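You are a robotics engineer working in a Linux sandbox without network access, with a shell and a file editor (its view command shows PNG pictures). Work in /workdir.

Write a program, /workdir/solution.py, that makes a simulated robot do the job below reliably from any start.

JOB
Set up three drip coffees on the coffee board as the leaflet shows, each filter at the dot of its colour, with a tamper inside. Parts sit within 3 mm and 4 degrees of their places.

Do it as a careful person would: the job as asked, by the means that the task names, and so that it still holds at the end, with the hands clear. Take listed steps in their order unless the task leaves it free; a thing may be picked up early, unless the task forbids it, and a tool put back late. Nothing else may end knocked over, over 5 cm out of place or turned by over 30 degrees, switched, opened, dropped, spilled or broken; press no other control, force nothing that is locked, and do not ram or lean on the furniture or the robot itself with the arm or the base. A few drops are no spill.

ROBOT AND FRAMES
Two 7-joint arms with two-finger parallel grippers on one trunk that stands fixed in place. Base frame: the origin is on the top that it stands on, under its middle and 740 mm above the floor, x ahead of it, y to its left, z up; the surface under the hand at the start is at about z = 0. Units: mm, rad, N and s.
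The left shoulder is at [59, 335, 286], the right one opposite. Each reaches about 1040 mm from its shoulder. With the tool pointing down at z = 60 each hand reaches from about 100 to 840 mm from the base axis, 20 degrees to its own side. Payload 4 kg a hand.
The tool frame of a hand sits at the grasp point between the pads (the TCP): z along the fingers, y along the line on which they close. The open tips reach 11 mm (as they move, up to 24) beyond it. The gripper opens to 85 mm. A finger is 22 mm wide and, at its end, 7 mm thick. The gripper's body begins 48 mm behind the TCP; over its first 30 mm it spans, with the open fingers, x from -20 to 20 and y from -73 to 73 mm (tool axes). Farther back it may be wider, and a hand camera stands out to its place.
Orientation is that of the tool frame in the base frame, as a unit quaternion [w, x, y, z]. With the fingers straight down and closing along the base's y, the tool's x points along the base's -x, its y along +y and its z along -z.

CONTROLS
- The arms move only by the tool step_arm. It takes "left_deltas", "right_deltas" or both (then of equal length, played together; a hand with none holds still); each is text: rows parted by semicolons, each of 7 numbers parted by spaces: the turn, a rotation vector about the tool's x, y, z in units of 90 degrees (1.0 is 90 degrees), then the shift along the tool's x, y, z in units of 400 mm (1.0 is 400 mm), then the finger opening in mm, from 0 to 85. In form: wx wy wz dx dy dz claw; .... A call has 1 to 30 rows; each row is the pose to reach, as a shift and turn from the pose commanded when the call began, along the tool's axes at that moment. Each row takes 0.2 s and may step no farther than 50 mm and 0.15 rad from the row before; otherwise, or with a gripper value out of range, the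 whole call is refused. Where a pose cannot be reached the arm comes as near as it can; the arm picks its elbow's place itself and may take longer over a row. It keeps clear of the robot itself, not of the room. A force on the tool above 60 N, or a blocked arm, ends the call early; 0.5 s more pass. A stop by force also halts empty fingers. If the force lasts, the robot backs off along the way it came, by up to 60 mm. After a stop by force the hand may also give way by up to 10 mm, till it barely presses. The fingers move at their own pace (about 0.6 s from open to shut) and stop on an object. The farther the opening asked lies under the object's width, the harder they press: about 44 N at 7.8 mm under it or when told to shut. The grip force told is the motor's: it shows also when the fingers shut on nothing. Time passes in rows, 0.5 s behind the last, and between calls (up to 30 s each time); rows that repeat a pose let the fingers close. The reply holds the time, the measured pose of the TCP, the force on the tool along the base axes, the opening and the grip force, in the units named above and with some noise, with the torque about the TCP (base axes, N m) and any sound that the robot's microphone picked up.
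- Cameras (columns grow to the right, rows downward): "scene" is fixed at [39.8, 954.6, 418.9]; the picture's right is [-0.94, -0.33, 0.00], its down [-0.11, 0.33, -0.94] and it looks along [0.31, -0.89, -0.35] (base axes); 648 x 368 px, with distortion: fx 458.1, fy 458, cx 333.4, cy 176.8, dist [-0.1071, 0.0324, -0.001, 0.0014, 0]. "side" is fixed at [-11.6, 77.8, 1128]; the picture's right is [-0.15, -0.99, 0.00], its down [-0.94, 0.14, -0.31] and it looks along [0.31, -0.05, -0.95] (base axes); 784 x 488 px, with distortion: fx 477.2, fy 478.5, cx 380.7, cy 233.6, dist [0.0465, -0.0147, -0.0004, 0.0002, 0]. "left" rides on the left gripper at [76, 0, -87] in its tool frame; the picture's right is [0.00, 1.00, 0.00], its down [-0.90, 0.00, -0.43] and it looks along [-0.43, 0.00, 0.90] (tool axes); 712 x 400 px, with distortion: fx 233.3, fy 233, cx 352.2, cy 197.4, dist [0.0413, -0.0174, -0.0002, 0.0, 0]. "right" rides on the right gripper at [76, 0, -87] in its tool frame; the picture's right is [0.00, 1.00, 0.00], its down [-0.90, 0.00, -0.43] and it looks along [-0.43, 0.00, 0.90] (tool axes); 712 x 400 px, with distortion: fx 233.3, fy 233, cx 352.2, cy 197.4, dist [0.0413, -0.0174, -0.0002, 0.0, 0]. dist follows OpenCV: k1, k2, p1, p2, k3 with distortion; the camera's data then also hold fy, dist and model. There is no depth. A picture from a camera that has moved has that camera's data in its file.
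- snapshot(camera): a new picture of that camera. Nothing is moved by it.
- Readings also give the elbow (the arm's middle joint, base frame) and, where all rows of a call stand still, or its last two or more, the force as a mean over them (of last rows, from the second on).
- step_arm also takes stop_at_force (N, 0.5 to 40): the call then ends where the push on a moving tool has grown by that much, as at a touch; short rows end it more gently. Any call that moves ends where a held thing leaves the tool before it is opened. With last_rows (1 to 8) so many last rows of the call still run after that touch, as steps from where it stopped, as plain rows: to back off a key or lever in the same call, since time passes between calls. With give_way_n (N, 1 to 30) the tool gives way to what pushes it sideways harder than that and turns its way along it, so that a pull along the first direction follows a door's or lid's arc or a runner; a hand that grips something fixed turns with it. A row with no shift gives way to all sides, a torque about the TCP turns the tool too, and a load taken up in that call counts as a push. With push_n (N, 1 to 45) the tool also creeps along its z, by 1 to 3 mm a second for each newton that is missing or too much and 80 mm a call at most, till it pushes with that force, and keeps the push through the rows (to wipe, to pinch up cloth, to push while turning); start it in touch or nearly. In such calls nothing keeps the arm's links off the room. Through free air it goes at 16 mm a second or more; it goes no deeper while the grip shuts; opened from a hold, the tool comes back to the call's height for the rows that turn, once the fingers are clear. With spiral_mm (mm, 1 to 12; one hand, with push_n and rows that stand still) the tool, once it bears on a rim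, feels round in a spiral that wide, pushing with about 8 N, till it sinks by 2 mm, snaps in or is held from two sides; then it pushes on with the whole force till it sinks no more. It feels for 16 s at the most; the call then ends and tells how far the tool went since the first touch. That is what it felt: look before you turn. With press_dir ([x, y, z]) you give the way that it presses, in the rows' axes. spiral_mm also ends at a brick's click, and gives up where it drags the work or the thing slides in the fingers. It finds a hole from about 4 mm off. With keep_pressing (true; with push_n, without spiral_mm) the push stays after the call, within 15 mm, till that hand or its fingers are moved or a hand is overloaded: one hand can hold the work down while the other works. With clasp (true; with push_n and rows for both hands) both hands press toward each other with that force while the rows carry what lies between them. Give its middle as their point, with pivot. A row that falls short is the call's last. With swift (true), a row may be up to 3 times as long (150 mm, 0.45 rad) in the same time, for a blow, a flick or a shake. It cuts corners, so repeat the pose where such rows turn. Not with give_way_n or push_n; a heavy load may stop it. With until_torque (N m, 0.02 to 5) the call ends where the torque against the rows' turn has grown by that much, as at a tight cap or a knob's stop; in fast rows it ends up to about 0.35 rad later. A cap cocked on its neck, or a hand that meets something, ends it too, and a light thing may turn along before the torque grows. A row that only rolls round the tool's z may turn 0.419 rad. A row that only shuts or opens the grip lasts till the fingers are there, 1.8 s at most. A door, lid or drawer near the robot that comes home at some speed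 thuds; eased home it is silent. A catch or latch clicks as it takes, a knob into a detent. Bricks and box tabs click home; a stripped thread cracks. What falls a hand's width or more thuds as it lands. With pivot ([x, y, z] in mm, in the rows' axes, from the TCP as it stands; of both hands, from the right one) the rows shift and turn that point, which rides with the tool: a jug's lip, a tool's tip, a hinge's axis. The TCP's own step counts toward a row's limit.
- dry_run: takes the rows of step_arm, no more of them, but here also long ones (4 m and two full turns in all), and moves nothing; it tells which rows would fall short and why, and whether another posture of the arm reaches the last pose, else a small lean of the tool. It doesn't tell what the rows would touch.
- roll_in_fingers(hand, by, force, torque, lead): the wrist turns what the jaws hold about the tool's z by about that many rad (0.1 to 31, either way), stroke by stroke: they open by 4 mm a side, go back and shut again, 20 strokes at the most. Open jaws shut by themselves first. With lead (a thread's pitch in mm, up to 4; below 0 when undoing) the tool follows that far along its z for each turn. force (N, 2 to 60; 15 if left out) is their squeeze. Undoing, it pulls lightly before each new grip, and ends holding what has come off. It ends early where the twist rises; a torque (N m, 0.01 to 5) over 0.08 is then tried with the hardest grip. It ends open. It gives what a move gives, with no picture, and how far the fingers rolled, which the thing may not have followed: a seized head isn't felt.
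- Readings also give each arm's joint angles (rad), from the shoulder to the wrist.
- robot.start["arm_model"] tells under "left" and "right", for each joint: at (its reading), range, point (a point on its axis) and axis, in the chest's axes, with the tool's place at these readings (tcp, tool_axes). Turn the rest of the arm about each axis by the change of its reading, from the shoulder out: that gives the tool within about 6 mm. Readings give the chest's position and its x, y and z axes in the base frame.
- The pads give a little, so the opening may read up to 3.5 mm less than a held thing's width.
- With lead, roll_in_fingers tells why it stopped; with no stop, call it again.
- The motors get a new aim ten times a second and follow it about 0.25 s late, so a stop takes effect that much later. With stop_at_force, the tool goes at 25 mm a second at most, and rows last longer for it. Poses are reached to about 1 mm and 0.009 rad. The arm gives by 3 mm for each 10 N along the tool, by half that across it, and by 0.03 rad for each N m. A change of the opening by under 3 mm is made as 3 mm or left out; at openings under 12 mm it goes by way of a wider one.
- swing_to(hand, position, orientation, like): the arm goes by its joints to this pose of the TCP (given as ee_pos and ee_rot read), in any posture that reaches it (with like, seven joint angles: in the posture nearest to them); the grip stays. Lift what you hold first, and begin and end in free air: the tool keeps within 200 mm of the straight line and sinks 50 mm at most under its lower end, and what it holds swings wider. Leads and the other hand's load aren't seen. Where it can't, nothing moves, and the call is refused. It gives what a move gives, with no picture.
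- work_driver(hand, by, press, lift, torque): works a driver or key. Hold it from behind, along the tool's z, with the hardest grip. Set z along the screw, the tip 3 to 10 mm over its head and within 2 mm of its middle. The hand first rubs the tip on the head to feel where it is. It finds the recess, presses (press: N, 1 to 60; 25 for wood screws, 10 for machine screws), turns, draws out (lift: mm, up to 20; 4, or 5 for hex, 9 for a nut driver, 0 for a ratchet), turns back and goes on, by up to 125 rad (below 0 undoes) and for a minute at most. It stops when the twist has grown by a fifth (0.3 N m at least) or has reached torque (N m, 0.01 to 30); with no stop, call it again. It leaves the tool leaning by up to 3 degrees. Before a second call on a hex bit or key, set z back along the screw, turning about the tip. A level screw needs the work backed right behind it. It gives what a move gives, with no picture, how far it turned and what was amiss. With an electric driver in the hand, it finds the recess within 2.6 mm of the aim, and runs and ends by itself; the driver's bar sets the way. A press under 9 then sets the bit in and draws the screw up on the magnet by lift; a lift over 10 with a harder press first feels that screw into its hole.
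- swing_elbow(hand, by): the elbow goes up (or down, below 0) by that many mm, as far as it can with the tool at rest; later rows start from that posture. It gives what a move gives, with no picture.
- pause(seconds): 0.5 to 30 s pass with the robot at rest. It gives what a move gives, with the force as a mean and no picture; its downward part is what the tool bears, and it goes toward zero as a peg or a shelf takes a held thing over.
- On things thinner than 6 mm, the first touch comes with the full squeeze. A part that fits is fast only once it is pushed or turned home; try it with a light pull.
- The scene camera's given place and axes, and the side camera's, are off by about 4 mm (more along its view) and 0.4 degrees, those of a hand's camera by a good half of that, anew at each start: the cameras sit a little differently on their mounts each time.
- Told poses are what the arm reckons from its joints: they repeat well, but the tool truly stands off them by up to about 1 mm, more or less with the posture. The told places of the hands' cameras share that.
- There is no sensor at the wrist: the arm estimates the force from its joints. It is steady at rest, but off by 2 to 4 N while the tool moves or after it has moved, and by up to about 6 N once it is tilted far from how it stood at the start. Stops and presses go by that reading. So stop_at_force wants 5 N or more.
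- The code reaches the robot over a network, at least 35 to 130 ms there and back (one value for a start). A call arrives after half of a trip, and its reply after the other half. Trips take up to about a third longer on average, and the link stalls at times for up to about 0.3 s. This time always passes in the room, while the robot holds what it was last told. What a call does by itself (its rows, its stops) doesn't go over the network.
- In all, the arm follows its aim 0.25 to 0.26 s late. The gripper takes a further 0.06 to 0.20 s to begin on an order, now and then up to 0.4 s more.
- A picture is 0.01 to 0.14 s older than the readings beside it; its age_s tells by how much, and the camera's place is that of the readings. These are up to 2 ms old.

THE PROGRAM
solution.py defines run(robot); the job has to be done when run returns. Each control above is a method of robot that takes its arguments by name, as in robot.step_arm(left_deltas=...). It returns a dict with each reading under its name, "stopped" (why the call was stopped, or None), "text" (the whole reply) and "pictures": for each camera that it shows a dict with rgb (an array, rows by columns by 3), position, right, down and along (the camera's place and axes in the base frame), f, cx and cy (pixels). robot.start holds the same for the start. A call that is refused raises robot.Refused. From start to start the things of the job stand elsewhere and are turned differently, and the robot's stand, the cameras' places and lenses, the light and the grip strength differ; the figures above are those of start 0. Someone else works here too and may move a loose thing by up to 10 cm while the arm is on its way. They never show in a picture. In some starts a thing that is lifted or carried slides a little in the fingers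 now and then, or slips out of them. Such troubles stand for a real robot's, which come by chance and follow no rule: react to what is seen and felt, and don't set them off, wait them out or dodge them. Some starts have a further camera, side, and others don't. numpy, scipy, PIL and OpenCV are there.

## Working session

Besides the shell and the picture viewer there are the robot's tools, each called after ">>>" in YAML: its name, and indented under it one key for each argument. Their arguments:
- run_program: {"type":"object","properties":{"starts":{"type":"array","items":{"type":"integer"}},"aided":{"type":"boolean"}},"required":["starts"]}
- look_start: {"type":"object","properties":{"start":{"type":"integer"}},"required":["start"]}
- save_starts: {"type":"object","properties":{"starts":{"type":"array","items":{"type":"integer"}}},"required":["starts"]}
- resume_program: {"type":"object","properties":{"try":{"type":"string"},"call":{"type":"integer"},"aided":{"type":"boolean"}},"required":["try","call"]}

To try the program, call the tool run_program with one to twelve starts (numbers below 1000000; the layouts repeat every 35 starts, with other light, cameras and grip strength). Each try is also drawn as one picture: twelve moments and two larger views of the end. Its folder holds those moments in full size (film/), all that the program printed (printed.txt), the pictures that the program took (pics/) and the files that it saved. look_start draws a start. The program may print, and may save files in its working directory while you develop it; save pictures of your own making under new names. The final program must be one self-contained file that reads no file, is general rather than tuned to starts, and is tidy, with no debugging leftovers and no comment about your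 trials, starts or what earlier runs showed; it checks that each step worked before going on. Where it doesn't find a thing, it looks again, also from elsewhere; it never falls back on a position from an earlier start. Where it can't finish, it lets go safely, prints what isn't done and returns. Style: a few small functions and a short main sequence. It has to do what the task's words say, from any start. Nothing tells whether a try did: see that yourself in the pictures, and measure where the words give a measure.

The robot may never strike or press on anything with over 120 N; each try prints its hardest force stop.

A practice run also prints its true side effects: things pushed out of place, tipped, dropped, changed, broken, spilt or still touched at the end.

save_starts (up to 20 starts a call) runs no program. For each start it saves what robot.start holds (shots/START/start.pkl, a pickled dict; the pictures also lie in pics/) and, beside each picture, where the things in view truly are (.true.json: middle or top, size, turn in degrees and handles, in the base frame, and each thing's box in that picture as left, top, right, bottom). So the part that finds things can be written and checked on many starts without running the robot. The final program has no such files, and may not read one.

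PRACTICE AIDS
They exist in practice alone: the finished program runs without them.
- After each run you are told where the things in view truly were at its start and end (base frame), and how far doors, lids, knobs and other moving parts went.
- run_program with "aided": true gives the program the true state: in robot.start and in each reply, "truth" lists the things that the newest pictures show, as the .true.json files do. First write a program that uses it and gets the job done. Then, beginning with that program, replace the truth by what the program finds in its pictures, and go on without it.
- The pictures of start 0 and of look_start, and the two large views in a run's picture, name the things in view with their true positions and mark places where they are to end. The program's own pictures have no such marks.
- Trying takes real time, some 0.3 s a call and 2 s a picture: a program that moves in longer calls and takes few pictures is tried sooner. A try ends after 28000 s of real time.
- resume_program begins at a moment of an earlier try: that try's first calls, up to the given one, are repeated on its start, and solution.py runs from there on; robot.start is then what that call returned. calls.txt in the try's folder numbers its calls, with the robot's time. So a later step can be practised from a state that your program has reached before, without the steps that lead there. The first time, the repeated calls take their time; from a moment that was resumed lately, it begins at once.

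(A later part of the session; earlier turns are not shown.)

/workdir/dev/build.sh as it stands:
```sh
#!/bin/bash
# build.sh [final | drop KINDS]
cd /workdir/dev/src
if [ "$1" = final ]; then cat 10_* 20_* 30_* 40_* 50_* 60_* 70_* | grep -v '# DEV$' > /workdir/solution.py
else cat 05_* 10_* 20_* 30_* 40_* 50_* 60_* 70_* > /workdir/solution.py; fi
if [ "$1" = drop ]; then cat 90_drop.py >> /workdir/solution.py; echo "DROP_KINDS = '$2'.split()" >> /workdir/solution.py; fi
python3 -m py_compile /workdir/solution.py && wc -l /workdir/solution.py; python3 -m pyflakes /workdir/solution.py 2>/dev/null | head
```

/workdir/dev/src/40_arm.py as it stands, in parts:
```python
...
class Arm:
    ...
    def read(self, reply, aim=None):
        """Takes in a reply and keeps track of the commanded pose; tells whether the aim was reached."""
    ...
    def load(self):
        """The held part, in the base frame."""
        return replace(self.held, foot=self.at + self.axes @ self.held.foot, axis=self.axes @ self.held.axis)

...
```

```bash
cd /workdir/runs; for s in 7 21 3 14; do echo == $s; grep -v -E '^  (far|near|grip|held).*tilt [0-3]( |$)|^  (over|dots)|^board|^  [a-z ]+\[.*;|^ *\.$|heard: thud|^Not done|plan .*\(' 024_start$s/printed.txt | cut -c1-170 | uniq; done
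```

```text
== 7
DROPPED glass [458 120 118]
  fallen? glass lying False [457 188 41] head 0 agree [1.11 1.24 0.90] err [0.2 -0.2 0.0] tilt 0
TRUTH []
UPRIGHT glass after 0
DROPPED glass [198 82 118]
  fallen? glass lying True [127 -67 26] head -113 agree [0.80 1.02 1.28] err [-0.2 -0.9 0.4] tilt 86
  t218.8 MOVED blue cup [111 -113 0] -> [102 -138 0] score 0.60 err [0.3 0.2 0.0]
TRUTH [('small coffee glass', [127.0, -66.0, 26.0], 86)]
  far glass score 0.00 err [-0.3 -1.6 0.4] tilt 86
  near glass score 0.00 err [-0.0 -1.1 0.4] tilt 86
  grip glass score 0.62 err [-0.7 -1.2 0.4] tilt 87 w 55.0 in tool [-45.8 0.4 38.8]
  t257.1 DRIFT left [-0.65 1.36 -1.47 2.33 0.47 0.58 1.21]
  seated glass [0.2 -0.0 1.1]
  t264.9 DRIFT left [-0.64 1.42 -1.37 2.33 0.53 0.55 1.26]
UPRIGHT glass after 1
  t270.8 DRIFT left [-1.94 0.84 -1.85 1.62 0.81 1.74 1.88]
  t282.1 MOVED blue cup [103 -137 0] -> [90 -155 0] score 0.69 err [-0.0 -0.7 0.0]
DROPPED glass [181 49 118]
  fallen? glass lying False [181 49 41] head 0 agree [1.03 1.22 1.29] err [0.9 -0.9 0.0] tilt 0
TRUTH []
UPRIGHT glass after 0
DROPPED red cup [470 -107 118]
  fallen? red cup lying True [482 -8 29] head 82 agree [0.93 1.68 1.04] err [-0.3 0.7 0.0] tilt 88
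TRUTH [('red filter cup', [482.0, -9.0, 29.0], 88)]
  far red cup score 0.00 err [-1.4 -0.7 0.0] tilt 88
  near red cup score 0.00 err [-1.6 -0.9 0.0] tilt 88
  grip red cup score 0.96 err [-0.7 -0.0 1.0] tilt 88 w 56.2 in tool [-15.5 -0.6 22.1]
  seated red cup [0.5 -0.2 -0.1]
UPRIGHT red cup after 1
DROPPED blue cup [90 -155 118]
  fallen? blue cup lying False [173 -50 30] head 0 agree [1.08 1.08 1.19] err [-1.1 -0.1 0.0] tilt 0
TRUTH []
UPRIGHT blue cup after 0
DROPPED gold cup [333 -233 117]
  t482.6 NEW gold cup [339 -213 0] 0.67 err [-0.7 -0.1 0.0]
TRUTH []
UPRIGHT gold cup after 0
robot time 489.3 wall 750 cpu 70
== 21
DROPPED glass [505 472 119]
  fallen? glass lying True [588 421 26] head -14 agree [1.45 0.96 1.00] err [1.6 1.2 0.4] tilt 86
  t160.0 MOVED tin [648 499 0] -> [697 509 0] score 0.25 err [4.2 2.4 -42.0]
TRUTH [('small coffee glass', [586.0, 420.0, 26.0], 86)]
t160.0 plan glass [548 431 24] None inf
  tight way 12.583727309916071
  far glass score 0.00 err [-1.1 1.0 0.4] tilt 86
  near glass score 0.00 err [-1.2 1.2 0.4] tilt 86
  grip glass score 0.73 err [-1.1 1.2 0.4] tilt 87 w 57.3 in tool [-68.2 -0.9 15.9]
  seated glass [0.3 -0.4 2.1]
UPRIGHT glass after 1
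DROPPED glass [541 379 118]
  fallen? glass lying True [422 346 26] head -116 agree [1.34 0.81 1.34] err [0.2 0.2 0.4] tilt 86
TRUTH [('small coffee glass', [422.0, 346.0, 26.0], 86)]
  t239.0 MOVED red plate [379 365 0] -> [365 374 0] score 0.41 err [0.4 0.6 0.0]
  far glass score 0.00 err [1.1 1.7 0.4] tilt 86
  near glass score 0.00 err [0.8 1.3 0.4] tilt 86
  grip glass score 0.93 err [0.9 0.7 0.4] tilt 86 w 55.6 in tool [-42.7 -1.9 46.6]
  seated glass [0.3 -0.5 2.1]
UPRIGHT glass after 1
DROPPED glass [419 -370 117]
  fallen? glass lying True [313 -512 26] head -126 agree [1.74 1.56 1.36] err [-2.3 0.8 0.4] tilt 86
TRUTH [('small coffee glass', [315.0, -513.0, 26.0], 86)]
  far glass score 0.00 err [-0.0 2.5 0.4] tilt 86
  near glass score 0.00 err [-0.2 2.5 0.4] tilt 86
  grip glass score 0.73 err [-0.2 2.3 0.4] tilt 86 w 55.6 in tool [-41.1 0.5 39.6]
  seated glass [0.4 -0.4 1.5]
UPRIGHT glass after 1
DROPPED red cup [453 126 119]
  fallen? red cup lying False [454 205 30] head 0 agree [1.03 1.06 0.98] err [0.5 0.1 0.0] tilt 0
TRUTH []
UPRIGHT red cup after 0
DROPPED blue cup [434 -234 118]
  t419.0 NEW blue cup [478 -205 0] 0.68 err [-2.1 -0.3 0.0]
TRUTH []
UPRIGHT blue cup after 0
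DROPPED gold cup [460 -140 118]
  t441.9 NEW gold cup [421 -103 0] 0.75 err [-1.5 -0.2 0.0]
TRUTH []
UPRIGHT gold cup after 0
robot time 449.8 wall 703 cpu 69
== 3
DROPPED glass [465 447 117]
  fallen? glass lying False [508 407 41] head 0 agree [1.11 1.38 1.20] err [0.8 0.7 0.0] tilt 0
TRUTH []
UPRIGHT glass after 0
DROPPED glass [370 311 118]
  fallen? glass lying True [313 304 26] head -119 agree [1.45 0.99 1.76] err [0.5 0.1 0.4] tilt 86
TRUTH [('small coffee glass', [312.0, 304.0, 26.0], 86)]
  far glass score 0.00 err [0.5 -0.6 0.4] tilt 86
  near glass score 0.00 err [0.7 -0.7 0.4] tilt 86
  grip glass score 0.94 err [1.0 0.0 0.4] tilt 86 w 55.5 in tool [-41.0 -0.8 43.3]
  seated glass [0.2 0.0 1.3]
UPRIGHT glass after 1
DROPPED glass [481 -11 118]
  fallen? glass lying True [516 -107 26] head -73 agree [0.92 1.49 1.28] err [0.5 -0.6 0.4] tilt 86
TRUTH [('small coffee glass', [516.0, -106.0, 26.0], 86)]
  far glass score 0.00 err [-0.9 0.2 0.4] tilt 86
  near glass score 0.00 err [-0.9 0.1 0.4] tilt 86
  grip glass score 0.92 err [-0.6 -0.4 0.4] tilt 86 w 55.5 in tool [-41.8 1.1 42.6]
  seated glass [0.2 -0.1 0.2]
UPRIGHT glass after 1
DROPPED red cup [423 -520 118]
  fallen? red cup lying False [510 -476 30] head 0 agree [0.92 1.13 1.08] err [0.5 -0.2 0.0] tilt 0
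TRUTH []
UPRIGHT red cup after 0
DROPPED blue cup [156 11 118]
  t384.6 NEW blue cup [186 116 0] 0.62 err [1.1 0.4 0.0]
TRUTH []
UPRIGHT blue cup after 0
DROPPED gold cup [218 -257 119]
  t422.3 DRIFT right [-1.29 -0.49 -1.72 2.36 0.02 0.77 1.45]
  fallen? gold cup lying True [277 -316 29] head -69 agree [0.72 0.78 1.52] err [0.7 -0.8 0.0] tilt 88
TRUTH [('gold filter cup', [276.0, -315.0, 29.0], 88)]
t437.8 plan gold cup [266 -288 28] None inf
  far gold cup score 0.00 err [-0.2 -0.5 0.0] tilt 88
  near gold cup score 0.00 err [-0.4 -0.1 0.0] tilt 88
  grip gold cup score 0.95 err [-0.5 -0.3 1.0] tilt 88 w 55.5 in tool [-29.9 -0.1 11.8]
  held SLID [0.6 0.9 -1.7] lean 0.0 score 0.98 err [-0.3 0.2 -1.2] tilt 88 tool tilt -0.00
  held  [0.4 -0.0 -0.1] lean -0.0 score 0.97 err [0.6 0.5 -0.7] tilt 88 tool tilt -0.00
  seated gold cup [-0.2 -0.6 -0.3]
  far gold cup score 0.00 err [-0.3 -0.2 0.0] tilt 88
  near gold cup score 0.00 err [-0.5 -0.1 0.0] tilt 88
  grip gold cup score 1.00 err [-0.1 0.3 1.0] tilt 88 w 55.5 in tool [-26.4 0.9 24.2]
  seated gold cup [0.2 -0.3 1.2]
UPRIGHT gold cup after 2
robot time 524.6 wall 826 cpu 77
== 14
  t127.3 DRIFT left [1.53 -0.57 1.96 2.28 0.30 1.00 2.23]
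  t129.5 DRIFT left [1.60 -0.60 2.04 2.35 0.35 0.89 2.19]
  t131.6 DRIFT left [1.62 -0.62 2.06 2.36 0.38 0.86 2.16]
  t133.6 DRIFT left [1.74 -0.68 2.19 2.43 0.47 0.71 2.10]
  t134.7 DRIFT left [1.74 -0.68 2.19 2.43 0.47 0.71 2.10]
  t136.5 DRIFT left [1.42 -0.48 1.85 2.14 0.21 1.20 2.33]
  t138.4 DRIFT left [2.00 -0.71 1.99 1.79 0.37 1.39 2.27]
  t139.2 DRIFT left [2.08 -0.73 1.99 1.75 0.37 1.39 2.21]
  t140.6 DRIFT left [1.84 -0.70 1.96 1.84 0.40 1.40 2.36]
DROPPED glass [366 410 118]
  t145.7 DRIFT left [1.08 -0.31 1.88 1.68 0.30 1.38 2.49]
  fallen? glass lying False [389 441 41] head 0 agree [1.03 1.41 0.93] err [-0.9 -0.4 0.0] tilt 0
TRUTH []
UPRIGHT glass after 0
DROPPED glass [399 528 118]
  fallen? glass lying True [354 577 26] head 143 agree [0.81 1.89 0.95] err [-0.5 -1.3 0.4] tilt 86
TRUTH [('small coffee glass', [354.0, 578.0, 26.0], 86)]
  far glass score 0.00 err [0.2 0.7 0.4] tilt 86
  near glass score 0.00 err [0.1 0.3 0.4] tilt 86
  grip glass score 0.87 err [-0.2 -0.6 0.4] tilt 86 w 55.2 in tool [-41.4 -1.2 39.4]
  seated glass [0.6 0.0 -0.3]
UPRIGHT glass after 1
DROPPED glass [598 -220 118]
  fallen? glass lying False [606 -192 41] head 0 agree [1.00 0.92] err [-0.9 0.5 0.0] tilt 0
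TRUTH []
UPRIGHT glass after 0
DROPPED red cup [399 -53 117]
  fallen? red cup lying True [462 64 29] head 6 agree [0.71 0.90 1.48] err [-0.2 0.4 1.0] tilt 88
  t364.6 MOVED tamper [498 -42 0] -> [518 -42 0] score 0.78 err [-1.3 0.6 -0.5]
TRUTH [('red filter cup', [462.0, 64.0, 28.0], 88)]
t364.6 plan red cup [432 61 28] None inf
  seated gold cup [0.5 -0.1 0.1]
t396.7 plan red cup [432 61 28] None inf
  far red cup score 0.00 err [-1.0 -0.1 0.0] tilt 88
  near red cup score 0.00 err [-0.9 -0.1 0.0] tilt 88
  grip red cup score 0.91 err [-1.8 -0.2 0.0] tilt 88 w 56.0 in tool [-44.5 0.3 21.9]
  seated red cup [0.2 -0.4 0.4]
UPRIGHT red cup after 2
DROPPED blue cup [129 -109 118]
  t471.8 NEW blue cup [112 -89 0] 0.78 err [-0.2 -0.5 0.0]
TRUTH []
UPRIGHT blue cup after 0
before drop: the gold cup is not where it was
robot time 486.9 wall 744 cpu 71
```

```bash
cd /workdir/dev; python3 - <<'E'
import json,re,glob,numpy as np
L=json.load(open('/workdir/runs/024_start7/piclog.json')); last=None
for i,l in enumerate(L):
    for t in l['truth']:
        if t['name']=='blue filter cup' and t['centre']!=last: last=t['centre']; print(i,l['t'],l['tag'],np.round(l['at']),last)
print([(i,l['t'],l['tag'],any(t['name']=='blue filter cup' for t in l['truth'])) for i,l in enumerate(L) if 215<l['t']<285])
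for d in sorted(glob.glob('/workdir/runs/0[12]*')):
    try: L=json.load(open(d+'/piclog.json')); txt=open(d+'/printed.txt').read()
    except: continue
    m=re.search(r'tin \[(-?\d+) (-?\d+)\] ([\d.]+)',txt); T={tuple(t['centre']) for l in L for t in l['truth'] or [] if 'tin' in t['name']}
    if 'board [' in txt and d[14:17] in('011','018','024'): print(d[14:],m and m.groups(),T)
E
grep -n 'blue cup\|t2[2-8]' /workdir/runs/024_start7/printed.txt | cut -c1-200 | sed -n 2,16p
```

```text
0 20.0 look [146. 639. 320.] [111.0, -113.0, 30.0]
38 195.5 look [231.  48. 321.] [102.0, -138.0, 30.0]
45 257.1 view [189.  60. 176.] [90.0, -154.0, 30.0]
68 421.9 grip [  91. -155.   56.] [90.0, -155.0, 30.0]
69 444.8 look [ 110. -112.  321.] [174.0, -50.0, 30.0]
[(41, 218.8, 'look', True), (42, 242.5, 'far', True), (43, 244.7, 'near', True), (44, 251.0, 'grip', True), (45, 257.1, 'view', True), (46, 258.9, 'hover', True), (47, 282.1, 'far', True), (48, 284.3, 'near', True)]
011_start0 ('648', '500', '0.60') {(650.0, 500.0, 92.0), (650.0, 500.0, 48.0)}
011_start10 ('646', '399', '0.75') {(650.0, 400.0, 92.0), (650.0, 400.0, 48.0)}
011_start11 ('649', '498', '0.50') {(650.0, 500.0, 92.0), (650.0, 500.0, 48.0)}
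011_start12 ('645', '300', '0.66') {(650.0, 300.0, 48.0), (650.0, 300.0, 92.0)}
011_start15 ('646', '398', '0.72') {(650.0, 400.0, 92.0), (650.0, 400.0, 48.0)}
011_start16 ('646', '500', '0.59') {(650.0, 500.0, 92.0), (650.0, 500.0, 48.0)}
011_start17 ('647', '500', '0.62') {(650.0, 500.0, 92.0), (650.0, 500.0, 48.0)}
011_start7 ('647', '398', '0.65') {(650.0, 400.0, 92.0), (650.0, 400.0, 48.0)}
011_start8 ('647', '301', '0.78') {(650.0, 300.0, 48.0), (650.0, 300.0, 92.0)}
011_start9 ('646', '397', '0.73') {(650.0, 400.0, 92.0), (650.0, 400.0, 48.0)}
018_start11 ('649', '498', '0.48') {(650.0, 500.0, 92.0), (650.0, 500.0, 48.0)}
018_start12 ('645', '300', '0.71') {(650.0, 300.0, 48.0), (650.0, 300.0, 92.0)}
018_start16 ('647', '500', '0.62') {(650.0, 500.0, 92.0), (650.0, 500.0, 48.0)}
018_start18 ('649', '499', '0.57') {(650.0, 500.0, 92.0)}
018_start19 ('645', '550', '0.51') {(650.0, 550.0, 48.0), (650.0, 550.0, 92.0)}
018_start20 ('648', '498', '0.56') {(650.0, 500.0, 92.0), (650.0, 500.0, 48.0)}
018_start21 ('647', '502', '0.63') {(650.0, 500.0, 92.0), (650.0, 500.0, 48.0)}
018_start22 ('647', '599', '0.53') {(650.0, 600.0, 92.0), (650.0, 600.0, 48.0)}
018_start23 ('646', '399', '0.58') {(650.0, 400.0, 92.0), (650.0, 400.0, 48.0)}
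018_start7 ('648', '398', '0.66') {(650.0, 400.0, 92.0), (650.0, 400.0, 48.0)}
024_start14 ('654', '602', '0.18') {(650.0, 600.0, 92.0), (650.0, 600.0, 48.0)}
024_start21 ('648', '499', '0.64') {(650.0, 500.0, 92.0), (693.0, 507.0, 92.0), (693.0, 507.0, 48.0)}
024_start3 ('646', '399', '0.75') {(650.0, 400.0, 92.0)}
024_start7 ('647', '398', '0.67') {(650.0, 400.0, 92.0), (650.0, 400.0, 48.0)}
21:  t218.8 MOVED blue cup [111 -113 0] -> [102 -138 0] score 0.60 err [0.3 0.2 0.0]
29:  t257.1 DRIFT left [-0.65 1.36 -1.47 2.33 0.47 0.58 1.21]
34:  t264.9 DRIFT left [-0.64 1.42 -1.37 2.33 0.53 0.55 1.26]
36:t264.9 plan glass [180 50 0] ('left', '[304.72 -1.17 75.71 0.52 0.00 0.00]', 76) 0.62
37:  t270.8 DRIFT left [-1.94 0.84 -1.85 1.62 0.81 1.74 1.88]
38:  t282.1 MOVED blue cup [103 -137 0] -> [90 -155 0] score 0.69 err [-0.0 -0.7 0.0]
66:t399.4 plan blue cup [90 -155 0] ('left', '[486.03 -1.51 55.93 0.52 0.00 0.00]', 50) 0.98
67:  far blue cup score 0.76 err [1.2 0.1 0.0] tilt 0
68:  near blue cup score 0.79 err [1.1 0.1 0.0] tilt 0
69:  grip blue cup score 1.00 err [0.5 0.5 0.0] tilt 0 w 56.6 in tool [-0.3 -0.1 56.3]
71:DROPPED blue cup [90 -155 118]
72:  fallen? blue cup lying False [173 -50 30] head 0 agree [1.08 1.08 1.19] err [-1.1 -0.1 0.0] tilt 0
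74:UPRIGHT blue cup after 0
```

```bash
cd /workdir/dev; ./build.sh; cat > res.py <<'E'
"""res.py RUNPREFIX: the last true offsets of the stacks in the pictures of each run"""
import json,glob,sys,numpy as np
for d in sorted(glob.glob(f'/workdir/runs/{sys.argv[1]}*')):
    L=json.load(open(d+'/piclog.json')); b=[t for l in L for t in l['truth'] or [] if t['name']=='coffee board']
    if not b: continue
    print(d[14:], {tuple(t['centre']) for t in b}, {t['yaw'] for t in b})
E
```

```text
1529 /workdir/solution.py
```

>>> run_program:
  starts: [9,10,11,12,17,45,46,47,19,24]
  aided: true

```text
start 9: the program ran to its end; ended at 562 s after 374 calls; force stops 0; side effects: none; picture: runs/025_start9/film.png
truly, at the start (base frame, mm): small coffee glass middle [142.0, -42.0, 41.0], turned -128.0 degrees; red drip plate middle [352.0, 308.0, 8.0], turned -58.0 degrees; red filter cup middle [478.0, -223.0, 30.0], turned -122.0 degrees; coffee tamper middle [278.0, -411.0, 18.0], turned 168.0 degrees; red filter lid middle [466.0, -313.0, 14.0], turned -5.0 degrees; small coffee glass middle [176.0, 213.0, 41.0], turned 87.0 degrees; blue drip plate middle [527.0, 357.0, 8.0], turned -125.0 degrees; blue filter cup middle [485.0, -124.0, 30.0], turned -91.0 degrees; coffee tamper middle [414.0, -537.0, 18.0], turned 103.0 degrees; blue filter lid middle [518.0, -421.0, 14.0], turned -94.0 degrees; small coffee glass middle [499.0, 143.0, 41.0], turned 167.0 degrees; gold drip plate middle [287.0, 439.0, 8.0], turned 32.0 degrees; gold filter cup middle [209.0, -523.0, 30.0], turned -30.0 degrees; coffee tamper middle [425.0, -451.0, 18.0], turned -59.0 degrees; gold filter lid middle [255.0, -260.0, 14.0], turned 111.0 degrees; leaflet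 middle [652.0, -53.0, 133.0], turned -91.0 degrees
truly, at the end (base frame, mm): small coffee glass middle [344.0, 0.0, 57.0], turned -109.0 degrees; red drip plate middle [344.0, 108.0, 100.0], turned -106.0 degrees; red filter cup middle [345.0, 109.0, 126.0], turned -34.0 degrees; coffee tamper middle [344.0, 109.0, 136.0], turned -115.0 degrees; red filter lid middle [345.0, 108.0, 164.0], turned 50.0 degrees; small coffee glass middle [344.0, -108.0, 57.0], turned -17.0 degrees; blue drip plate middle [345.0, 1.0, 100.0], turned 138.0 degrees; blue filter cup middle [344.0, 0.0, 126.0], turned -67.0 degrees; coffee tamper middle [345.0, -108.0, 136.0], turned 172.0 degrees; blue filter lid middle [344.0, -1.0, 164.0], turned -36.0 degrees; small coffee glass middle [344.0, 108.0, 57.0], turned 152.0 degrees; gold drip plate middle [345.0, -107.0, 100.0], turned -61.0 degrees; gold filter cup middle [344.0, -108.0, 126.0], turned 15.0 degrees; coffee tamper middle [345.0, 0.0, 136.0], turned 8.0 degrees; gold filter lid middle [345.0, -108.0, 164.0], turned 132.0 degrees
.3 0.1 -4.8] lean -0.5 score 1.00 err [-0.6 0.4 0.2] tilt 1 tool tilt 0.20
  dots 0 rms  [0.0 0.0] [0.00] 
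  below gold cup score 1.00 err [-0.2 0.1 0.0] tilt 0 off [-0.3 -0.7]
  NO DOTS
  held  [0.3 -0.1 -0.1] lean -0.4 score 1.00 err [-0.4 0.7 0.3] tilt 0 tool tilt 0.21
  over gold lid [0.4 0.3 10.9]
  seated gold lid [0.6 -0.1 -0.0]
  check gold lid score 0.86 err [-0.5 0.1 0.0] tilt 0 off [0.8 -0.5]
  cup off [ 0.8 -0.5  0. ]
All three coffees are set up.
robot time 562.1 wall 1116 cpu 59
                                                                                                                                                                                                                                                                                                                                                                                                                                                                                                                                                                                                                                                                                                                                                                                                                                                                                                                                                                                                                                                                                                                                                                                                                                                                                                                                                                                                                                                                                                                                                                                                                                                                                                                                                                                                                                                                                                                                                                                                                                                                                .

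start 10: the program ran to its end; ended at 668 s after 431 calls; force stops 0; side effects: none; picture: runs/025_start10/film.png
truly, at the start (base frame, mm): small coffee glass middle [185.0, -39.0, 41.0], turned -89.0 degrees; red drip plate middle [193.0, 79.0, 8.0], turned -155.0 degrees; red filter cup middle [437.0, -235.0, 30.0], turned -142.0 degrees; coffee tamper middle [319.0, -392.0, 18.0], turned 20.0 degrees; red filter lid middle [551.0, -313.0, 14.0], turned -12.0 degrees; small coffee glass middle [458.0, 32.0, 41.0], turned 174.0 degrees; blue drip plate middle [391.0, 411.0, 8.0], turned -37.0 degrees; blue filter cup middle [98.0, -150.0, 30.0], turned 163.0 degrees; coffee tamper middle [416.0, -345.0, 18.0], turned 128.0 degrees; blue filter lid middle [463.0, -79.0, 14.0], turned -73.0 degrees; small coffee glass middle [449.0, 271.0, 41.0], turned 62.0 degrees; gold drip plate middle [299.0, 266.0, 8.0], turned -138.0 degrees; gold filter cup middle [326.0, -269.0, 30.0], turned -93.0 degrees; coffee tamper middle [662.0, -334.0, 18.0], turned -11.0 degrees; gold filter lid middle [157.0, -311.0, 14.0], turned -163.0 degrees; leaflet middle [654.0, -3.0, 133.0], turned -94.0 degrees
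truly, at the end (base frame, mm): small coffee glass middle [344.0, 1.0, 57.0], turned -91.0 degrees; red drip plate middle [344.0, 109.0, 100.0], turned -85.0 degrees; red filter cup middle [344.0, 108.0, 126.0], turned -100.0 degrees; coffee tamper middle [343.0, 1.0, 136.0], turned 83.0 degrees; red filter lid middle [344.0, 108.0, 164.0], turned 43.0 degrees; small coffee glass middle [345.0, 109.0, 57.0], turned 173.0 degrees; blue drip plate middle [345.0, 1.0, 100.0], turned -110.0 degrees; blue filter cup middle [344.0, 1.0, 126.0], turned -176.0 degrees; coffee tamper middle [344.0, 109.0, 136.0], turned -172.0 degrees; blue filter lid middle [343.0, 2.0, 164.0], turned 63.0 degrees; small coffee glass middle [344.0, -107.0, 57.0], turned -1.0 degrees; gold drip plate middle [345.0, -107.0, 100.0], turned 165.0 degrees; gold filter cup middle [344.0, -107.0, 126.0], turned -113.0 degrees; coffee tamper middle [344.0, -107.0, 136.0], turned 27.0 degrees; gold filter lid middle [345.0, -106.0, 164.0], turned -167.0 degrees
 lean -0.1 score 0.95 err [-0.5 0.3 0.6] tilt 0 tool tilt 0.00
  below gold cup score 1.00 err [0.0 0.7 0.0] tilt 0 off [-0.7 -0.7]
  held  [0.1 0.1 0.1] lean -0.1 score 1.00 err [-0.5 -0.0 0.1] tilt 0 tool tilt 0.00
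  over gold lid [0.0 0.4 11.2]
  seated gold lid [-0.3 0.3 0.2]
  t648.2 DRIFT right [-0.23 0.55 -1.32 1.85 0.57 1.21 2.01]
  check gold lid score 0.90 err [-0.6 -0.1 0.0] tilt 0 off [1.1 1.0]
  cup off [1.1 1.  0. ]
All three coffees are set up.
robot time 667.9 wall 1388 cpu 64
                                                                                                                                                                                                                                                                                                                                                                                                                                                                                                                                                                                                                                                                                                                                                                                                                                                                                                                                                                                                                                                                                                                                                                                                                                                                                                                                                                                                                                                                                                                                                                                                                                                                                                                                                                                                                                                                                                                                                                                                                                                                                .

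start 11: the program ran to its end; ended at 659 s after 410 calls; force stops 0; side effects: none; picture: runs/025_start11/film.png
truly, at the start (base frame, mm): small coffee glass middle [449.0, 425.0, 41.0], turned -79.0 degrees; red drip plate middle [462.0, 233.0, 8.0], turned -16.0 degrees; red filter cup middle [301.0, -178.0, 30.0], turned 146.0 degrees; coffee tamper middle [241.0, -332.0, 18.0], turned -44.0 degrees; red filter lid middle [483.0, 121.0, 14.0], turned -123.0 degrees; small coffee glass middle [133.0, 212.0, 41.0], turned -91.0 degrees; blue drip plate middle [421.0, 530.0, 8.0], turned -82.0 degrees; blue filter cup middle [180.0, -146.0, 30.0], turned -178.0 degrees; coffee tamper middle [494.0, -297.0, 18.0], turned 54.0 degrees; blue filter lid middle [395.0, -296.0, 14.0], turned -66.0 degrees; small coffee glass middle [550.0, 413.0, 41.0], turned -35.0 degrees; gold drip plate middle [185.0, 365.0, 8.0], turned 26.0 degrees; gold filter cup middle [569.0, -140.0, 30.0], turned -40.0 degrees; coffee tamper middle [544.0, -407.0, 18.0], turned 153.0 degrees; gold filter lid middle [146.0, 14.0, 14.0], turned 23.0 degrees; leaflet middle [659.0, 131.0, 133.0], turned -89.0 degrees
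truly, at the end (base frame, mm): small coffee glass middle [345.0, 100.0, 57.0], turned -72.0 degrees; red drip plate middle [345.0, 207.0, 100.0], turned -130.0 degrees; red filter cup middle [345.0, 208.0, 126.0], turned 176.0 degrees; coffee tamper middle [344.0, 101.0, 136.0], turned 5.0 degrees; red filter lid middle [344.0, 208.0, 164.0], turned -165.0 degrees; small coffee glass middle [345.0, 208.0, 57.0], turned -127.0 degrees; blue drip plate middle [344.0, 101.0, 100.0], turned -105.0 degrees; blue filter cup middle [344.0, 100.0, 126.0], turned -156.0 degrees; coffee tamper middle [345.0, 208.0, 136.0], turned 111.0 degrees; blue filter lid middle [344.0, 99.0, 164.0], turned -15.0 degrees; small coffee glass middle [344.0, -8.0, 57.0], turned -139.0 degrees; gold drip plate middle [345.0, -10.0, 100.0], turned -98.0 degrees; gold filter cup middle [345.0, -9.0, 126.0], turned 78.0 degrees; coffee tamper middle [345.0, -9.0, 136.0], turned -147.0 degrees; gold filter lid middle [346.0, -8.0, 164.0], turned 53.0 degrees
-0.1 -0.2 -0.3] lean -0.1 score 1.00 err [0.7 0.4 -0.0] tilt 0 tool tilt 0.00
  dots 0 rms  [0.0 0.0] [0.00] 
  below gold cup score 1.00 err [0.7 0.2 0.0] tilt 0 off [0.9 -1.0]
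  NO DOTS
  held  [0.1 -0.0 0.1] lean -0.3 score 0.97 err [0.7 0.1 -0.5] tilt 0 tool tilt 0.00
  over gold lid [0.1 0.3 11.1]
  seated gold lid [0.3 0.2 -0.4]
  check gold lid score 0.80 err [-0.4 -0.3 0.0] tilt 0 off [1.0 -0.1]
  cup off [ 1.  -0.1  0. ]
All three coffees are set up.
robot time 658.9 wall 1284 cpu 62
                                                                                                                                                                                                                                                                                                                                                                                                                                                                                                                                                                                                                                                                                                                                                                                                                                                                                                                                                                                                                                                                                                                                                                                                                                                                                                                                                                                                                                                                                                                                                                                                                                                                                                                                                                                                                                                                                                                                                                                                                                                                                .

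start 12: the program ran to its end; ended at 612 s after 389 calls; force stops 0; side effects: none; picture: runs/025_start12/film.png
truly, at the start (base frame, mm): small coffee glass middle [214.0, -160.0, 41.0], turned -5.0 degrees; red drip plate middle [312.0, 192.0, 8.0], turned -102.0 degrees; red filter cup middle [483.0, -202.0, 30.0], turned 80.0 degrees; coffee tamper middle [200.0, -379.0, 18.0], turned 116.0 degrees; red filter lid middle [236.0, -597.0, 14.0], turned -15.0 degrees; small coffee glass middle [105.0, 104.0, 41.0], turned -82.0 degrees; blue drip plate middle [441.0, 234.0, 8.0], turned -84.0 degrees; blue filter cup middle [471.0, -358.0, 30.0], turned 29.0 degrees; coffee tamper middle [256.0, -508.0, 18.0], turned -84.0 degrees; blue filter lid middle [349.0, -351.0, 14.0], turned 163.0 degrees; small coffee glass middle [453.0, 43.0, 41.0], turned -13.0 degrees; gold drip plate middle [154.0, 196.0, 8.0], turned -176.0 degrees; gold filter cup middle [589.0, -394.0, 30.0], turned 118.0 degrees; coffee tamper middle [404.0, -592.0, 18.0], turned -38.0 degrees; gold filter lid middle [113.0, -207.0, 14.0], turned -169.0 degrees; leaflet middle [631.0, -27.0, 133.0], turned -89.0 degrees
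truly, at the end (base frame, mm): small coffee glass middle [345.0, -100.0, 57.0], turned 7.0 degrees; red drip plate middle [345.0, 9.0, 100.0], turned -122.0 degrees; red filter cup middle [345.0, 8.0, 126.0], turned 136.0 degrees; coffee tamper middle [346.0, 9.0, 136.0], turned 56.0 degrees; red filter lid middle [345.0, 8.0, 164.0], turned 92.0 degrees; small coffee glass middle [345.0, -208.0, 57.0], turned 157.0 degrees; blue drip plate middle [346.0, -100.0, 100.0], turned -142.0 degrees; blue filter cup middle [345.0, -99.0, 126.0], turned 87.0 degrees; coffee tamper middle [345.0, -99.0, 136.0], turned -2.0 degrees; blue filter lid middle [344.0, -100.0, 164.0], turned -159.0 degrees; small coffee glass middle [345.0, 9.0, 57.0], turned -25.0 degrees; gold drip plate middle [345.0, -207.0, 100.0], turned 84.0 degrees; gold filter cup middle [344.0, -208.0, 126.0], turned 118.0 degrees; coffee tamper middle [345.0, -207.0, 136.0], turned 26.0 degrees; gold filter lid middle [345.0, -207.0, 164.0], turned -132.0 degrees
.1 -1.1 -1.2] tilt 0 tool tilt 0.00
  dots 0 rms  [0.0 0.0] [0.00] 
  below gold cup score 1.00 err [-0.3 -0.5 0.0] tilt 0 off [-1.1 -1.2]
  NO DOTS
  held  [0.2 0.1 0.2] lean -0.2 score 0.95 err [-0.5 -1.0 -0.9] tilt 0 tool tilt 0.01
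  over gold lid [-0.1 -0.1 11.7]
  seated gold lid [-0.2 0.5 0.3]
  dots 3 rms 0.08 [-0.7 -1.2] [-0.36] 
  check gold lid score 0.91 err [-1.3 -0.3 -0.0] tilt 0 off [0.4 1.0]
  cup off [0.4 1.  0. ]
All three coffees are set up.
robot time 611.9 wall 1166 cpu 58
                                                                                                                                                                                                                                                                                                                                                                                                                                                                                                                                                                                                                                                                                                                                                                                                                                                                                                                                                                                                                                                                                                                                                                                                                                                                                                                                                                                                                                                                                                                                                                                                                                                                                                                                                                                                                                                                                                                                                                                                                                                                                .

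start 17: the program ran to its end; ended at 653 s after 406 calls; force stops 0; side effects: none; picture: runs/025_start17/film.png
truly, at the start (base frame, mm): small coffee glass middle [397.0, 344.0, 41.0], turned -51.0 degrees; red drip plate middle [423.0, 510.0, 8.0], turned 137.0 degrees; red filter cup middle [544.0, -405.0, 30.0], turned 159.0 degrees; coffee tamper middle [160.0, -412.0, 18.0], turned 109.0 degrees; red filter lid middle [117.0, 2.0, 14.0], turned 18.0 degrees; small coffee glass middle [479.0, -11.0, 41.0], turned 129.0 degrees; blue drip plate middle [454.0, 167.0, 8.0], turned -88.0 degrees; blue filter cup middle [103.0, -215.0, 30.0], turned -78.0 degrees; coffee tamper middle [259.0, -282.0, 18.0], turned -104.0 degrees; blue filter lid middle [631.0, -226.0, 14.0], turned 144.0 degrees; small coffee glass middle [550.0, 491.0, 41.0], turned -15.0 degrees; gold drip plate middle [281.0, 575.0, 8.0], turned 4.0 degrees; gold filter cup middle [422.0, -277.0, 30.0], turned -31.0 degrees; coffee tamper middle [418.0, -402.0, 18.0], turned 33.0 degrees; gold filter lid middle [200.0, 131.0, 14.0], turned -126.0 degrees; coffee board middle [338.0, 100.0, 12.0], turned -90.0 degrees
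truly, at the end (base frame, mm): small coffee glass middle [344.0, 208.0, 57.0], turned -76.0 degrees; red drip plate middle [344.0, 209.0, 100.0], turned 117.0 degrees; red filter cup middle [344.0, 209.0, 126.0], turned -130.0 degrees; coffee tamper middle [345.0, -8.0, 136.0], turned 36.0 degrees; red filter lid middle [344.0, 208.0, 164.0], turned 16.0 degrees; small coffee glass middle [344.0, 100.0, 57.0], turned 165.0 degrees; blue drip plate middle [344.0, 99.0, 100.0], turned 110.0 degrees; blue filter cup middle [343.0, 101.0, 126.0], turned 28.0 degrees; coffee tamper middle [344.0, 208.0, 136.0], turned -100.0 degrees; blue filter lid middle [343.0, 100.0, 164.0], turned -140.0 degrees; small coffee glass middle [345.0, -8.0, 57.0], turned -82.0 degrees; gold drip plate middle [344.0, -8.0, 100.0], turned -109.0 degrees; gold filter cup middle [344.0, -8.0, 126.0], turned 24.0 degrees; coffee tamper middle [343.0, 101.0, 136.0], turned 102.0 degrees; gold filter lid middle [344.0, -8.0, 164.0], turned -150.0 degrees
4.8 in tool [0.4 0.9 39.5]
  held  [-0.0 0.0 -0.4] lean -0.1 score 1.00 err [-0.4 0.8 -0.3] tilt 0 tool tilt -0.00
  below gold cup score 1.00 err [-0.5 0.8 0.0] tilt 0 off [0.1 -0.1]
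  held  [0.0 -0.5 0.3] lean -0.1 score 1.00 err [-0.6 -0.0 -0.6] tilt 0 tool tilt -0.00
  over gold lid [-0.7 0.1 11.4]
  seated gold lid [0.6 -0.3 0.5]
  check gold lid score 0.85 err [-0.8 0.7 0.0] tilt 0 off [-0.0 -0.1]
  cup off [-0.  -0.1  0. ]
All three coffees are set up.
robot time 653.3 wall 1243 cpu 60
                                                                                                                                                                                                                                                                                                                                                                                                                                                                                                                                                                                                                                                                                                                                                                                                                                                                                                                                                                                                                                                                                                                                                                                                                                                                                                                                                                                                                                                                                                                                                                                                                                                                                                                                                                                                                                                                                                                                                                                                                                                                                .

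start 45: the program ran to its end; ended at 663 s after 431 calls; force stops 0; side effects: none; picture: runs/025_start45/film.png
truly, at the start (base frame, mm): small coffee glass middle [185.0, -39.0, 41.0], turned -89.0 degrees; red drip plate middle [193.0, 79.0, 8.0], turned -155.0 degrees; red filter cup middle [437.0, -235.0, 30.0], turned -142.0 degrees; coffee tamper middle [319.0, -392.0, 18.0], turned 20.0 degrees; red filter lid middle [551.0, -314.0, 14.0], turned -12.0 degrees; small coffee glass middle [458.0, 32.0, 41.0], turned 174.0 degrees; blue drip plate middle [392.0, 411.0, 8.0], turned -37.0 degrees; blue filter cup middle [98.0, -150.0, 30.0], turned 163.0 degrees; coffee tamper middle [415.0, -345.0, 18.0], turned 128.0 degrees; blue filter lid middle [463.0, -79.0, 14.0], turned -73.0 degrees; small coffee glass middle [449.0, 271.0, 41.0], turned 62.0 degrees; gold drip plate middle [299.0, 266.0, 8.0], turned -138.0 degrees; gold filter cup middle [326.0, -269.0, 30.0], turned -93.0 degrees; coffee tamper middle [662.0, -334.0, 18.0], turned -11.0 degrees; gold filter lid middle [157.0, -311.0, 14.0], turned -163.0 degrees; coffee board middle [338.0, 0.0, 12.0], turned -90.0 degrees
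truly, at the end (base frame, mm): small coffee glass middle [344.0, 0.0, 57.0], turned -92.0 degrees; red drip plate middle [344.0, 108.0, 100.0], turned -145.0 degrees; red filter cup middle [345.0, 108.0, 126.0], turned -100.0 degrees; coffee tamper middle [345.0, -1.0, 136.0], turned 83.0 degrees; red filter lid middle [344.0, 108.0, 164.0], turned 43.0 degrees; small coffee glass middle [345.0, 108.0, 57.0], turned 173.0 degrees; blue drip plate middle [345.0, 0.0, 100.0], turned -114.0 degrees; blue filter cup middle [345.0, -1.0, 126.0], turned -175.0 degrees; coffee tamper middle [345.0, 107.0, 136.0], turned -172.0 degrees; blue filter lid middle [344.0, -1.0, 164.0], turned 64.0 degrees; small coffee glass middle [344.0, -108.0, 57.0], turned -1.0 degrees; gold drip plate middle [343.0, -107.0, 100.0], turned 165.0 degrees; gold filter cup middle [344.0, -109.0, 126.0], turned -53.0 degrees; gold filter lid middle [344.0, -108.0, 164.0], turned -166.0 degrees
low gold cup score 1.00 err [-0.4 0.6 0.0] tilt 0 off [0.5 -1.0]
  t637.6 DRIFT right [-0.23 0.58 -1.31 1.90 0.61 1.16 1.97]
  held  [-0.0 -0.5 0.3] lean -0.2 score 0.99 err [0.1 0.5 -0.2] tilt 0 tool tilt -0.00
  over gold lid [-0.3 -0.1 10.8]
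  seated gold lid [-0.0 0.5 0.0]
  t642.4 DRIFT right [-0.24 0.56 -1.34 1.86 0.58 1.20 2.00]
  check gold lid score 0.78 err [-1.3 1.0 0.0] tilt 0 off [-0.5 0.3]
  cup off [-0.5  0.3  0. ]
All three coffees are set up.
robot time 662.6 wall 1269 cpu 64
                                                                                                                                                                                                                                                                                                                                                                                                                                                                                                                                                                                                                                                                                                                                                                                                                                                                                                                                                                                                                                                                                                                                                                                                                                                                                                                                                                                                                                                                                                                                                                                                                                                                                                                                                                                                                                                                                                                                                                                                                                                                                .

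start 46: the program ran to its end; ended at 646 s after 392 calls; force stops 0; side effects: none; picture: runs/025_start46/film.png
truly, at the start (base frame, mm): small coffee glass middle [449.0, 425.0, 41.0], turned -79.0 degrees; red drip plate middle [462.0, 232.0, 8.0], turned -16.0 degrees; red filter cup middle [301.0, -178.0, 30.0], turned 146.0 degrees; coffee tamper middle [241.0, -332.0, 18.0], turned -44.0 degrees; red filter lid middle [483.0, 121.0, 14.0], turned -123.0 degrees; small coffee glass middle [133.0, 212.0, 41.0], turned -91.0 degrees; blue drip plate middle [422.0, 530.0, 8.0], turned -82.0 degrees; blue filter cup middle [180.0, -146.0, 30.0], turned -178.0 degrees; coffee tamper middle [494.0, -297.0, 18.0], turned 54.0 degrees; blue filter lid middle [394.0, -296.0, 14.0], turned -66.0 degrees; small coffee glass middle [550.0, 413.0, 41.0], turned -35.0 degrees; gold drip plate middle [185.0, 365.0, 8.0], turned 26.0 degrees; gold filter cup middle [569.0, -140.0, 30.0], turned -40.0 degrees; coffee tamper middle [543.0, -407.0, 18.0], turned 153.0 degrees; gold filter lid middle [146.0, 14.0, 14.0], turned 23.0 degrees; coffee board middle [338.0, 100.0, 12.0], turned -90.0 degrees
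truly, at the end (base frame, mm): small coffee glass middle [344.0, 100.0, 57.0], turned -71.0 degrees; red drip plate middle [344.0, 208.0, 100.0], turned -130.0 degrees; red filter cup middle [344.0, 209.0, 126.0], turned 176.0 degrees; coffee tamper middle [345.0, 101.0, 136.0], turned 7.0 degrees; red filter lid middle [344.0, 209.0, 164.0], turned -165.0 degrees; small coffee glass middle [344.0, 208.0, 57.0], turned -127.0 degrees; blue drip plate middle [344.0, 101.0, 100.0], turned -105.0 degrees; blue filter cup middle [345.0, 101.0, 126.0], turned -156.0 degrees; coffee tamper middle [345.0, 209.0, 136.0], turned 111.0 degrees; blue filter lid middle [345.0, 100.0, 164.0], turned -16.0 degrees; small coffee glass middle [345.0, -8.0, 57.0], turned -140.0 degrees; gold drip plate middle [344.0, -8.0, 100.0], turned -99.0 degrees; gold filter cup middle [345.0, -8.0, 126.0], turned 77.0 degrees; coffee tamper middle [345.0, -8.0, 136.0], turned -150.0 degrees; gold filter lid middle [346.0, -7.0, 164.0], turned 33.0 degrees
 [-0.2 -0.3 -0.2] lean -0.1 score 1.00 err [0.8 -0.4 -0.1] tilt 0 tool tilt 0.00
  dots 0 rms  [0.0 0.0] [0.00] 
  below gold cup score 1.00 err [0.5 -0.6 0.0] tilt 0 off [0.7 -0.3]
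  NO DOTS
  held  [0.3 0.1 0.3] lean -0.3 score 0.99 err [0.7 -0.8 0.2] tilt 0 tool tilt 0.00
  over gold lid [-0.7 0.1 11.0]
  seated gold lid [0.3 -0.7 0.1]
  check gold lid score 0.90 err [-0.4 -0.9 0.0] tilt 0 off [1.1 0.1]
  cup off [1.1 0.1 0. ]
All three coffees are set up.
robot time 645.8 wall 1215 cpu 57
                                                                                                                                                                                                                                                                                                                                                                                                                                                                                                                                                                                                                                                                                                                                                                                                                                                                                                                                                                                                                                                                                                                                                                                                                                                                                                                                                                                                                                                                                                                                                                                                                                                                                                                                                                                                                                                                                                                                                                                                                                                                                .

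start 47: the program ran to its end; ended at 620 s after 387 calls; force stops 0; side effects: none; picture: runs/025_start47/film.png
truly, at the start (base frame, mm): small coffee glass middle [214.0, -160.0, 41.0], turned -5.0 degrees; red drip plate middle [312.0, 192.0, 8.0], turned -102.0 degrees; red filter cup middle [483.0, -202.0, 30.0], turned 80.0 degrees; coffee tamper middle [200.0, -379.0, 18.0], turned 116.0 degrees; red filter lid middle [236.0, -597.0, 14.0], turned -15.0 degrees; small coffee glass middle [105.0, 104.0, 41.0], turned -82.0 degrees; blue drip plate middle [441.0, 234.0, 8.0], turned -84.0 degrees; blue filter cup middle [471.0, -358.0, 30.0], turned 29.0 degrees; coffee tamper middle [256.0, -508.0, 18.0], turned -84.0 degrees; blue filter lid middle [349.0, -351.0, 14.0], turned 163.0 degrees; small coffee glass middle [453.0, 43.0, 41.0], turned -13.0 degrees; gold drip plate middle [154.0, 196.0, 8.0], turned -176.0 degrees; gold filter cup middle [589.0, -394.0, 30.0], turned 118.0 degrees; coffee tamper middle [404.0, -592.0, 18.0], turned -38.0 degrees; gold filter lid middle [113.0, -207.0, 14.0], turned -169.0 degrees; coffee board middle [338.0, -100.0, 12.0], turned -90.0 degrees
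truly, at the end (base frame, mm): small coffee glass middle [344.0, -101.0, 57.0], turned -7.0 degrees; red drip plate middle [344.0, 8.0, 100.0], turned -137.0 degrees; red filter cup middle [344.0, 8.0, 126.0], turned 135.0 degrees; coffee tamper middle [344.0, 7.0, 136.0], turned 56.0 degrees; red filter lid middle [345.0, 8.0, 164.0], turned 91.0 degrees; small coffee glass middle [344.0, -208.0, 57.0], turned 157.0 degrees; blue drip plate middle [345.0, -99.0, 100.0], turned -142.0 degrees; blue filter cup middle [344.0, -100.0, 126.0], turned 87.0 degrees; coffee tamper middle [345.0, -100.0, 136.0], turned -3.0 degrees; blue filter lid middle [344.0, -100.0, 164.0], turned -154.0 degrees; small coffee glass middle [344.0, 8.0, 57.0], turned -25.0 degrees; gold drip plate middle [343.0, -207.0, 100.0], turned 83.0 degrees; gold filter cup middle [345.0, -207.0, 126.0], turned 117.0 degrees; coffee tamper middle [344.0, -207.0, 136.0], turned 23.0 degrees; gold filter lid middle [344.0, -208.0, 164.0], turned -133.0 degrees
.0 -1.3] tilt 1 tool tilt -0.00
  dots 0 rms  [0.0 0.0] [0.00] 
  below gold cup score 0.97 err [-0.9 -1.4 0.0] tilt 0 off [-1.2 -0.8]
  NO DOTS
  held  [-0.0 0.3 -0.1] lean -0.0 score 1.00 err [-1.0 -0.5 -1.1] tilt 1 tool tilt 0.00
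  over gold lid [0.3 -0.2 11.1]
  seated gold lid [-0.1 0.1 0.2]
  dots 2 rms 0.18 [-2.9 -0.1] [0.59] 
  check gold lid score 0.88 err [-1.3 -0.0 0.0] tilt 0 off [-0.2 -1.1]
  cup off [-0.2 -1.1  0. ]
All three coffees are set up.
robot time 619.9 wall 1235 cpu 57
                                                                                                                                                                                                                                                                                                                                                                                                                                                                                                                                                                                                                                                                                                                                                                                                                                                                                                                                                                                                                                                                                                                                                                                                                                                                                                                                                                                                                                                                                                                                                                                                                                                                                                                                                                                                                                                                                                                                                                                                                                                                                .

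start 19: the program ran to its end; ended at 618 s after 392 calls; force stops 0; side effects: none; picture: runs/025_start19/film.png
truly, at the start (base frame, mm): small coffee glass middle [191.0, 357.0, 41.0], turned 30.0 degrees; red drip plate middle [331.0, 459.0, 8.0], turned -108.0 degrees; red filter cup middle [302.0, -382.0, 30.0], turned 91.0 degrees; coffee tamper middle [220.0, -281.0, 18.0], turned 69.0 degrees; red filter lid middle [411.0, -97.0, 14.0], turned 87.0 degrees; small coffee glass middle [183.0, 122.0, 41.0], turned 14.0 degrees; blue drip plate middle [421.0, 612.0, 8.0], turned -167.0 degrees; blue filter cup middle [263.0, -100.0, 30.0], turned -107.0 degrees; coffee tamper middle [342.0, -274.0, 18.0], turned -109.0 degrees; blue filter lid middle [549.0, -183.0, 14.0], turned -90.0 degrees; small coffee glass middle [500.0, 470.0, 41.0], turned 14.0 degrees; gold drip plate middle [476.0, 358.0, 8.0], turned 84.0 degrees; gold filter cup middle [480.0, 48.0, 30.0], turned -24.0 degrees; coffee tamper middle [433.0, -214.0, 18.0], turned -53.0 degrees; gold filter lid middle [220.0, 19.0, 14.0], turned -46.0 degrees; coffee tin lid middle [650.0, 550.0, 92.0], turned -90.0 degrees
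truly, at the end (base frame, mm): small coffee glass middle [344.0, 258.0, 57.0], turned -101.0 degrees; red drip plate middle [343.0, 258.0, 100.0], turned -117.0 degrees; red filter cup middle [344.0, 258.0, 126.0], turned -133.0 degrees; coffee tamper middle [344.0, 43.0, 136.0], turned 100.0 degrees; red filter lid middle [344.0, 258.0, 164.0], turned 72.0 degrees; small coffee glass middle [345.0, 150.0, 57.0], turned 14.0 degrees; blue drip plate middle [343.0, 150.0, 100.0], turned 168.0 degrees; blue filter cup middle [344.0, 150.0, 126.0], turned -82.0 degrees; coffee tamper middle [343.0, 151.0, 136.0], turned -61.0 degrees; blue filter lid middle [344.0, 150.0, 164.0], turned -48.0 degrees; small coffee glass middle [344.0, 43.0, 57.0], turned -64.0 degrees; gold drip plate middle [344.0, 42.0, 100.0], turned 35.0 degrees; gold filter cup middle [343.0, 42.0, 126.0], turned -36.0 degrees; coffee tamper middle [344.0, 258.0, 136.0], turned -51.0 degrees; gold filter lid middle [343.0, 43.0, 164.0], turned -28.0 degrees
0.1 -0.2 -0.5] lean -0.2 score 1.00 err [-1.0 -0.0 -0.2] tilt 0 tool tilt -0.00
  dots 1 rms 0.0 [-1.6 0.6] [-0.01] 
  below gold cup score 1.00 err [-0.9 0.5 0.0] tilt 0 off [-0.0 0.3]
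  held  [0.1 0.1 0.2] lean -0.1 score 1.00 err [-0.2 0.1 -0.2] tilt 1 tool tilt 0.00
  over gold lid [-0.1 -0.0 11.2]
  seated gold lid [0.1 0.0 -0.4]
  check gold lid score 0.86 err [-0.8 -0.0 0.0] tilt 0 off [-0.7 0.3]
  cup off [-0.7  0.3  0. ]
All three coffees are set up.
robot time 617.9 wall 1190 cpu 62
                                                                                                                                                                                                                                                                                                                                                                                                                                                                                                                                                                                                                                                                                                                                                                                                                                                                                                                                                                                                                                                                                                                                                                                                                                                                                                                                                                                                                                                                                                                                                                                                                                                                                                                                                                                                                                                                                                                                                                                                                                                                                .

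start 24: the program ran to its end; ended at 632 s after 386 calls; force stops 0; side effects: none; picture: runs/025_start24/film.png
truly, at the start (base frame, mm): small coffee glass middle [210.0, 309.0, 41.0], turned -16.0 degrees; red drip plate middle [385.0, 93.0, 8.0], turned 140.0 degrees; red filter cup middle [348.0, -262.0, 30.0], turned 176.0 degrees; coffee tamper middle [172.0, -409.0, 18.0], turned -119.0 degrees; red filter lid middle [113.0, -518.0, 14.0], turned 156.0 degrees; small coffee glass middle [334.0, 297.0, 41.0], turned -155.0 degrees; blue drip plate middle [445.0, 399.0, 8.0], turned 57.0 degrees; blue filter cup middle [145.0, -232.0, 30.0], turned 82.0 degrees; coffee tamper middle [301.0, -355.0, 18.0], turned 106.0 degrees; blue filter lid middle [397.0, -375.0, 14.0], turned -63.0 degrees; small coffee glass middle [117.0, 167.0, 41.0], turned -38.0 degrees; gold drip plate middle [325.0, 439.0, 8.0], turned -167.0 degrees; gold filter cup middle [115.0, -60.0, 30.0], turned 133.0 degrees; coffee tamper middle [490.0, -261.0, 18.0], turned 135.0 degrees; gold filter lid middle [394.0, -487.0, 14.0], turned -130.0 degrees; leaflet middle [563.0, 21.0, 133.0], turned -89.0 degrees
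truly, at the end (base frame, mm): small coffee glass middle [244.0, 0.0, 57.0], turned -32.0 degrees; red drip plate middle [244.0, 108.0, 100.0], turned 96.0 degrees; red filter cup middle [244.0, 109.0, 126.0], turned -131.0 degrees; coffee tamper middle [246.0, -108.0, 136.0], turned 150.0 degrees; red filter lid middle [244.0, 108.0, 164.0], turned 72.0 degrees; small coffee glass middle [244.0, -108.0, 57.0], turned 130.0 degrees; blue drip plate middle [243.0, 1.0, 100.0], turned -29.0 degrees; blue filter cup middle [244.0, 0.0, 126.0], turned 102.0 degrees; coffee tamper middle [245.0, 1.0, 136.0], turned 172.0 degrees; blue filter lid middle [243.0, 0.0, 164.0], turned 5.0 degrees; small coffee glass middle [244.0, 108.0, 57.0], turned -55.0 degrees; gold drip plate middle [243.0, -108.0, 100.0], turned 89.0 degrees; gold filter cup middle [245.0, -107.0, 126.0], turned 148.0 degrees; coffee tamper middle [244.0, 108.0, 136.0], turned -122.0 degrees; gold filter lid middle [244.0, -108.0, 164.0], turned -55.0 degrees
 0.38 -1.35 2.11 0.43 0.99 2.11]
  over gold lid [0.3 0.6 10.5]
  t608.8 DRIFT right [-0.16 0.39 -1.32 2.12 0.46 0.97 2.09]
  t609.6 DRIFT right [-0.16 0.39 -1.32 2.13 0.46 0.97 2.09]
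  seated gold lid [0.1 0.3 0.5]
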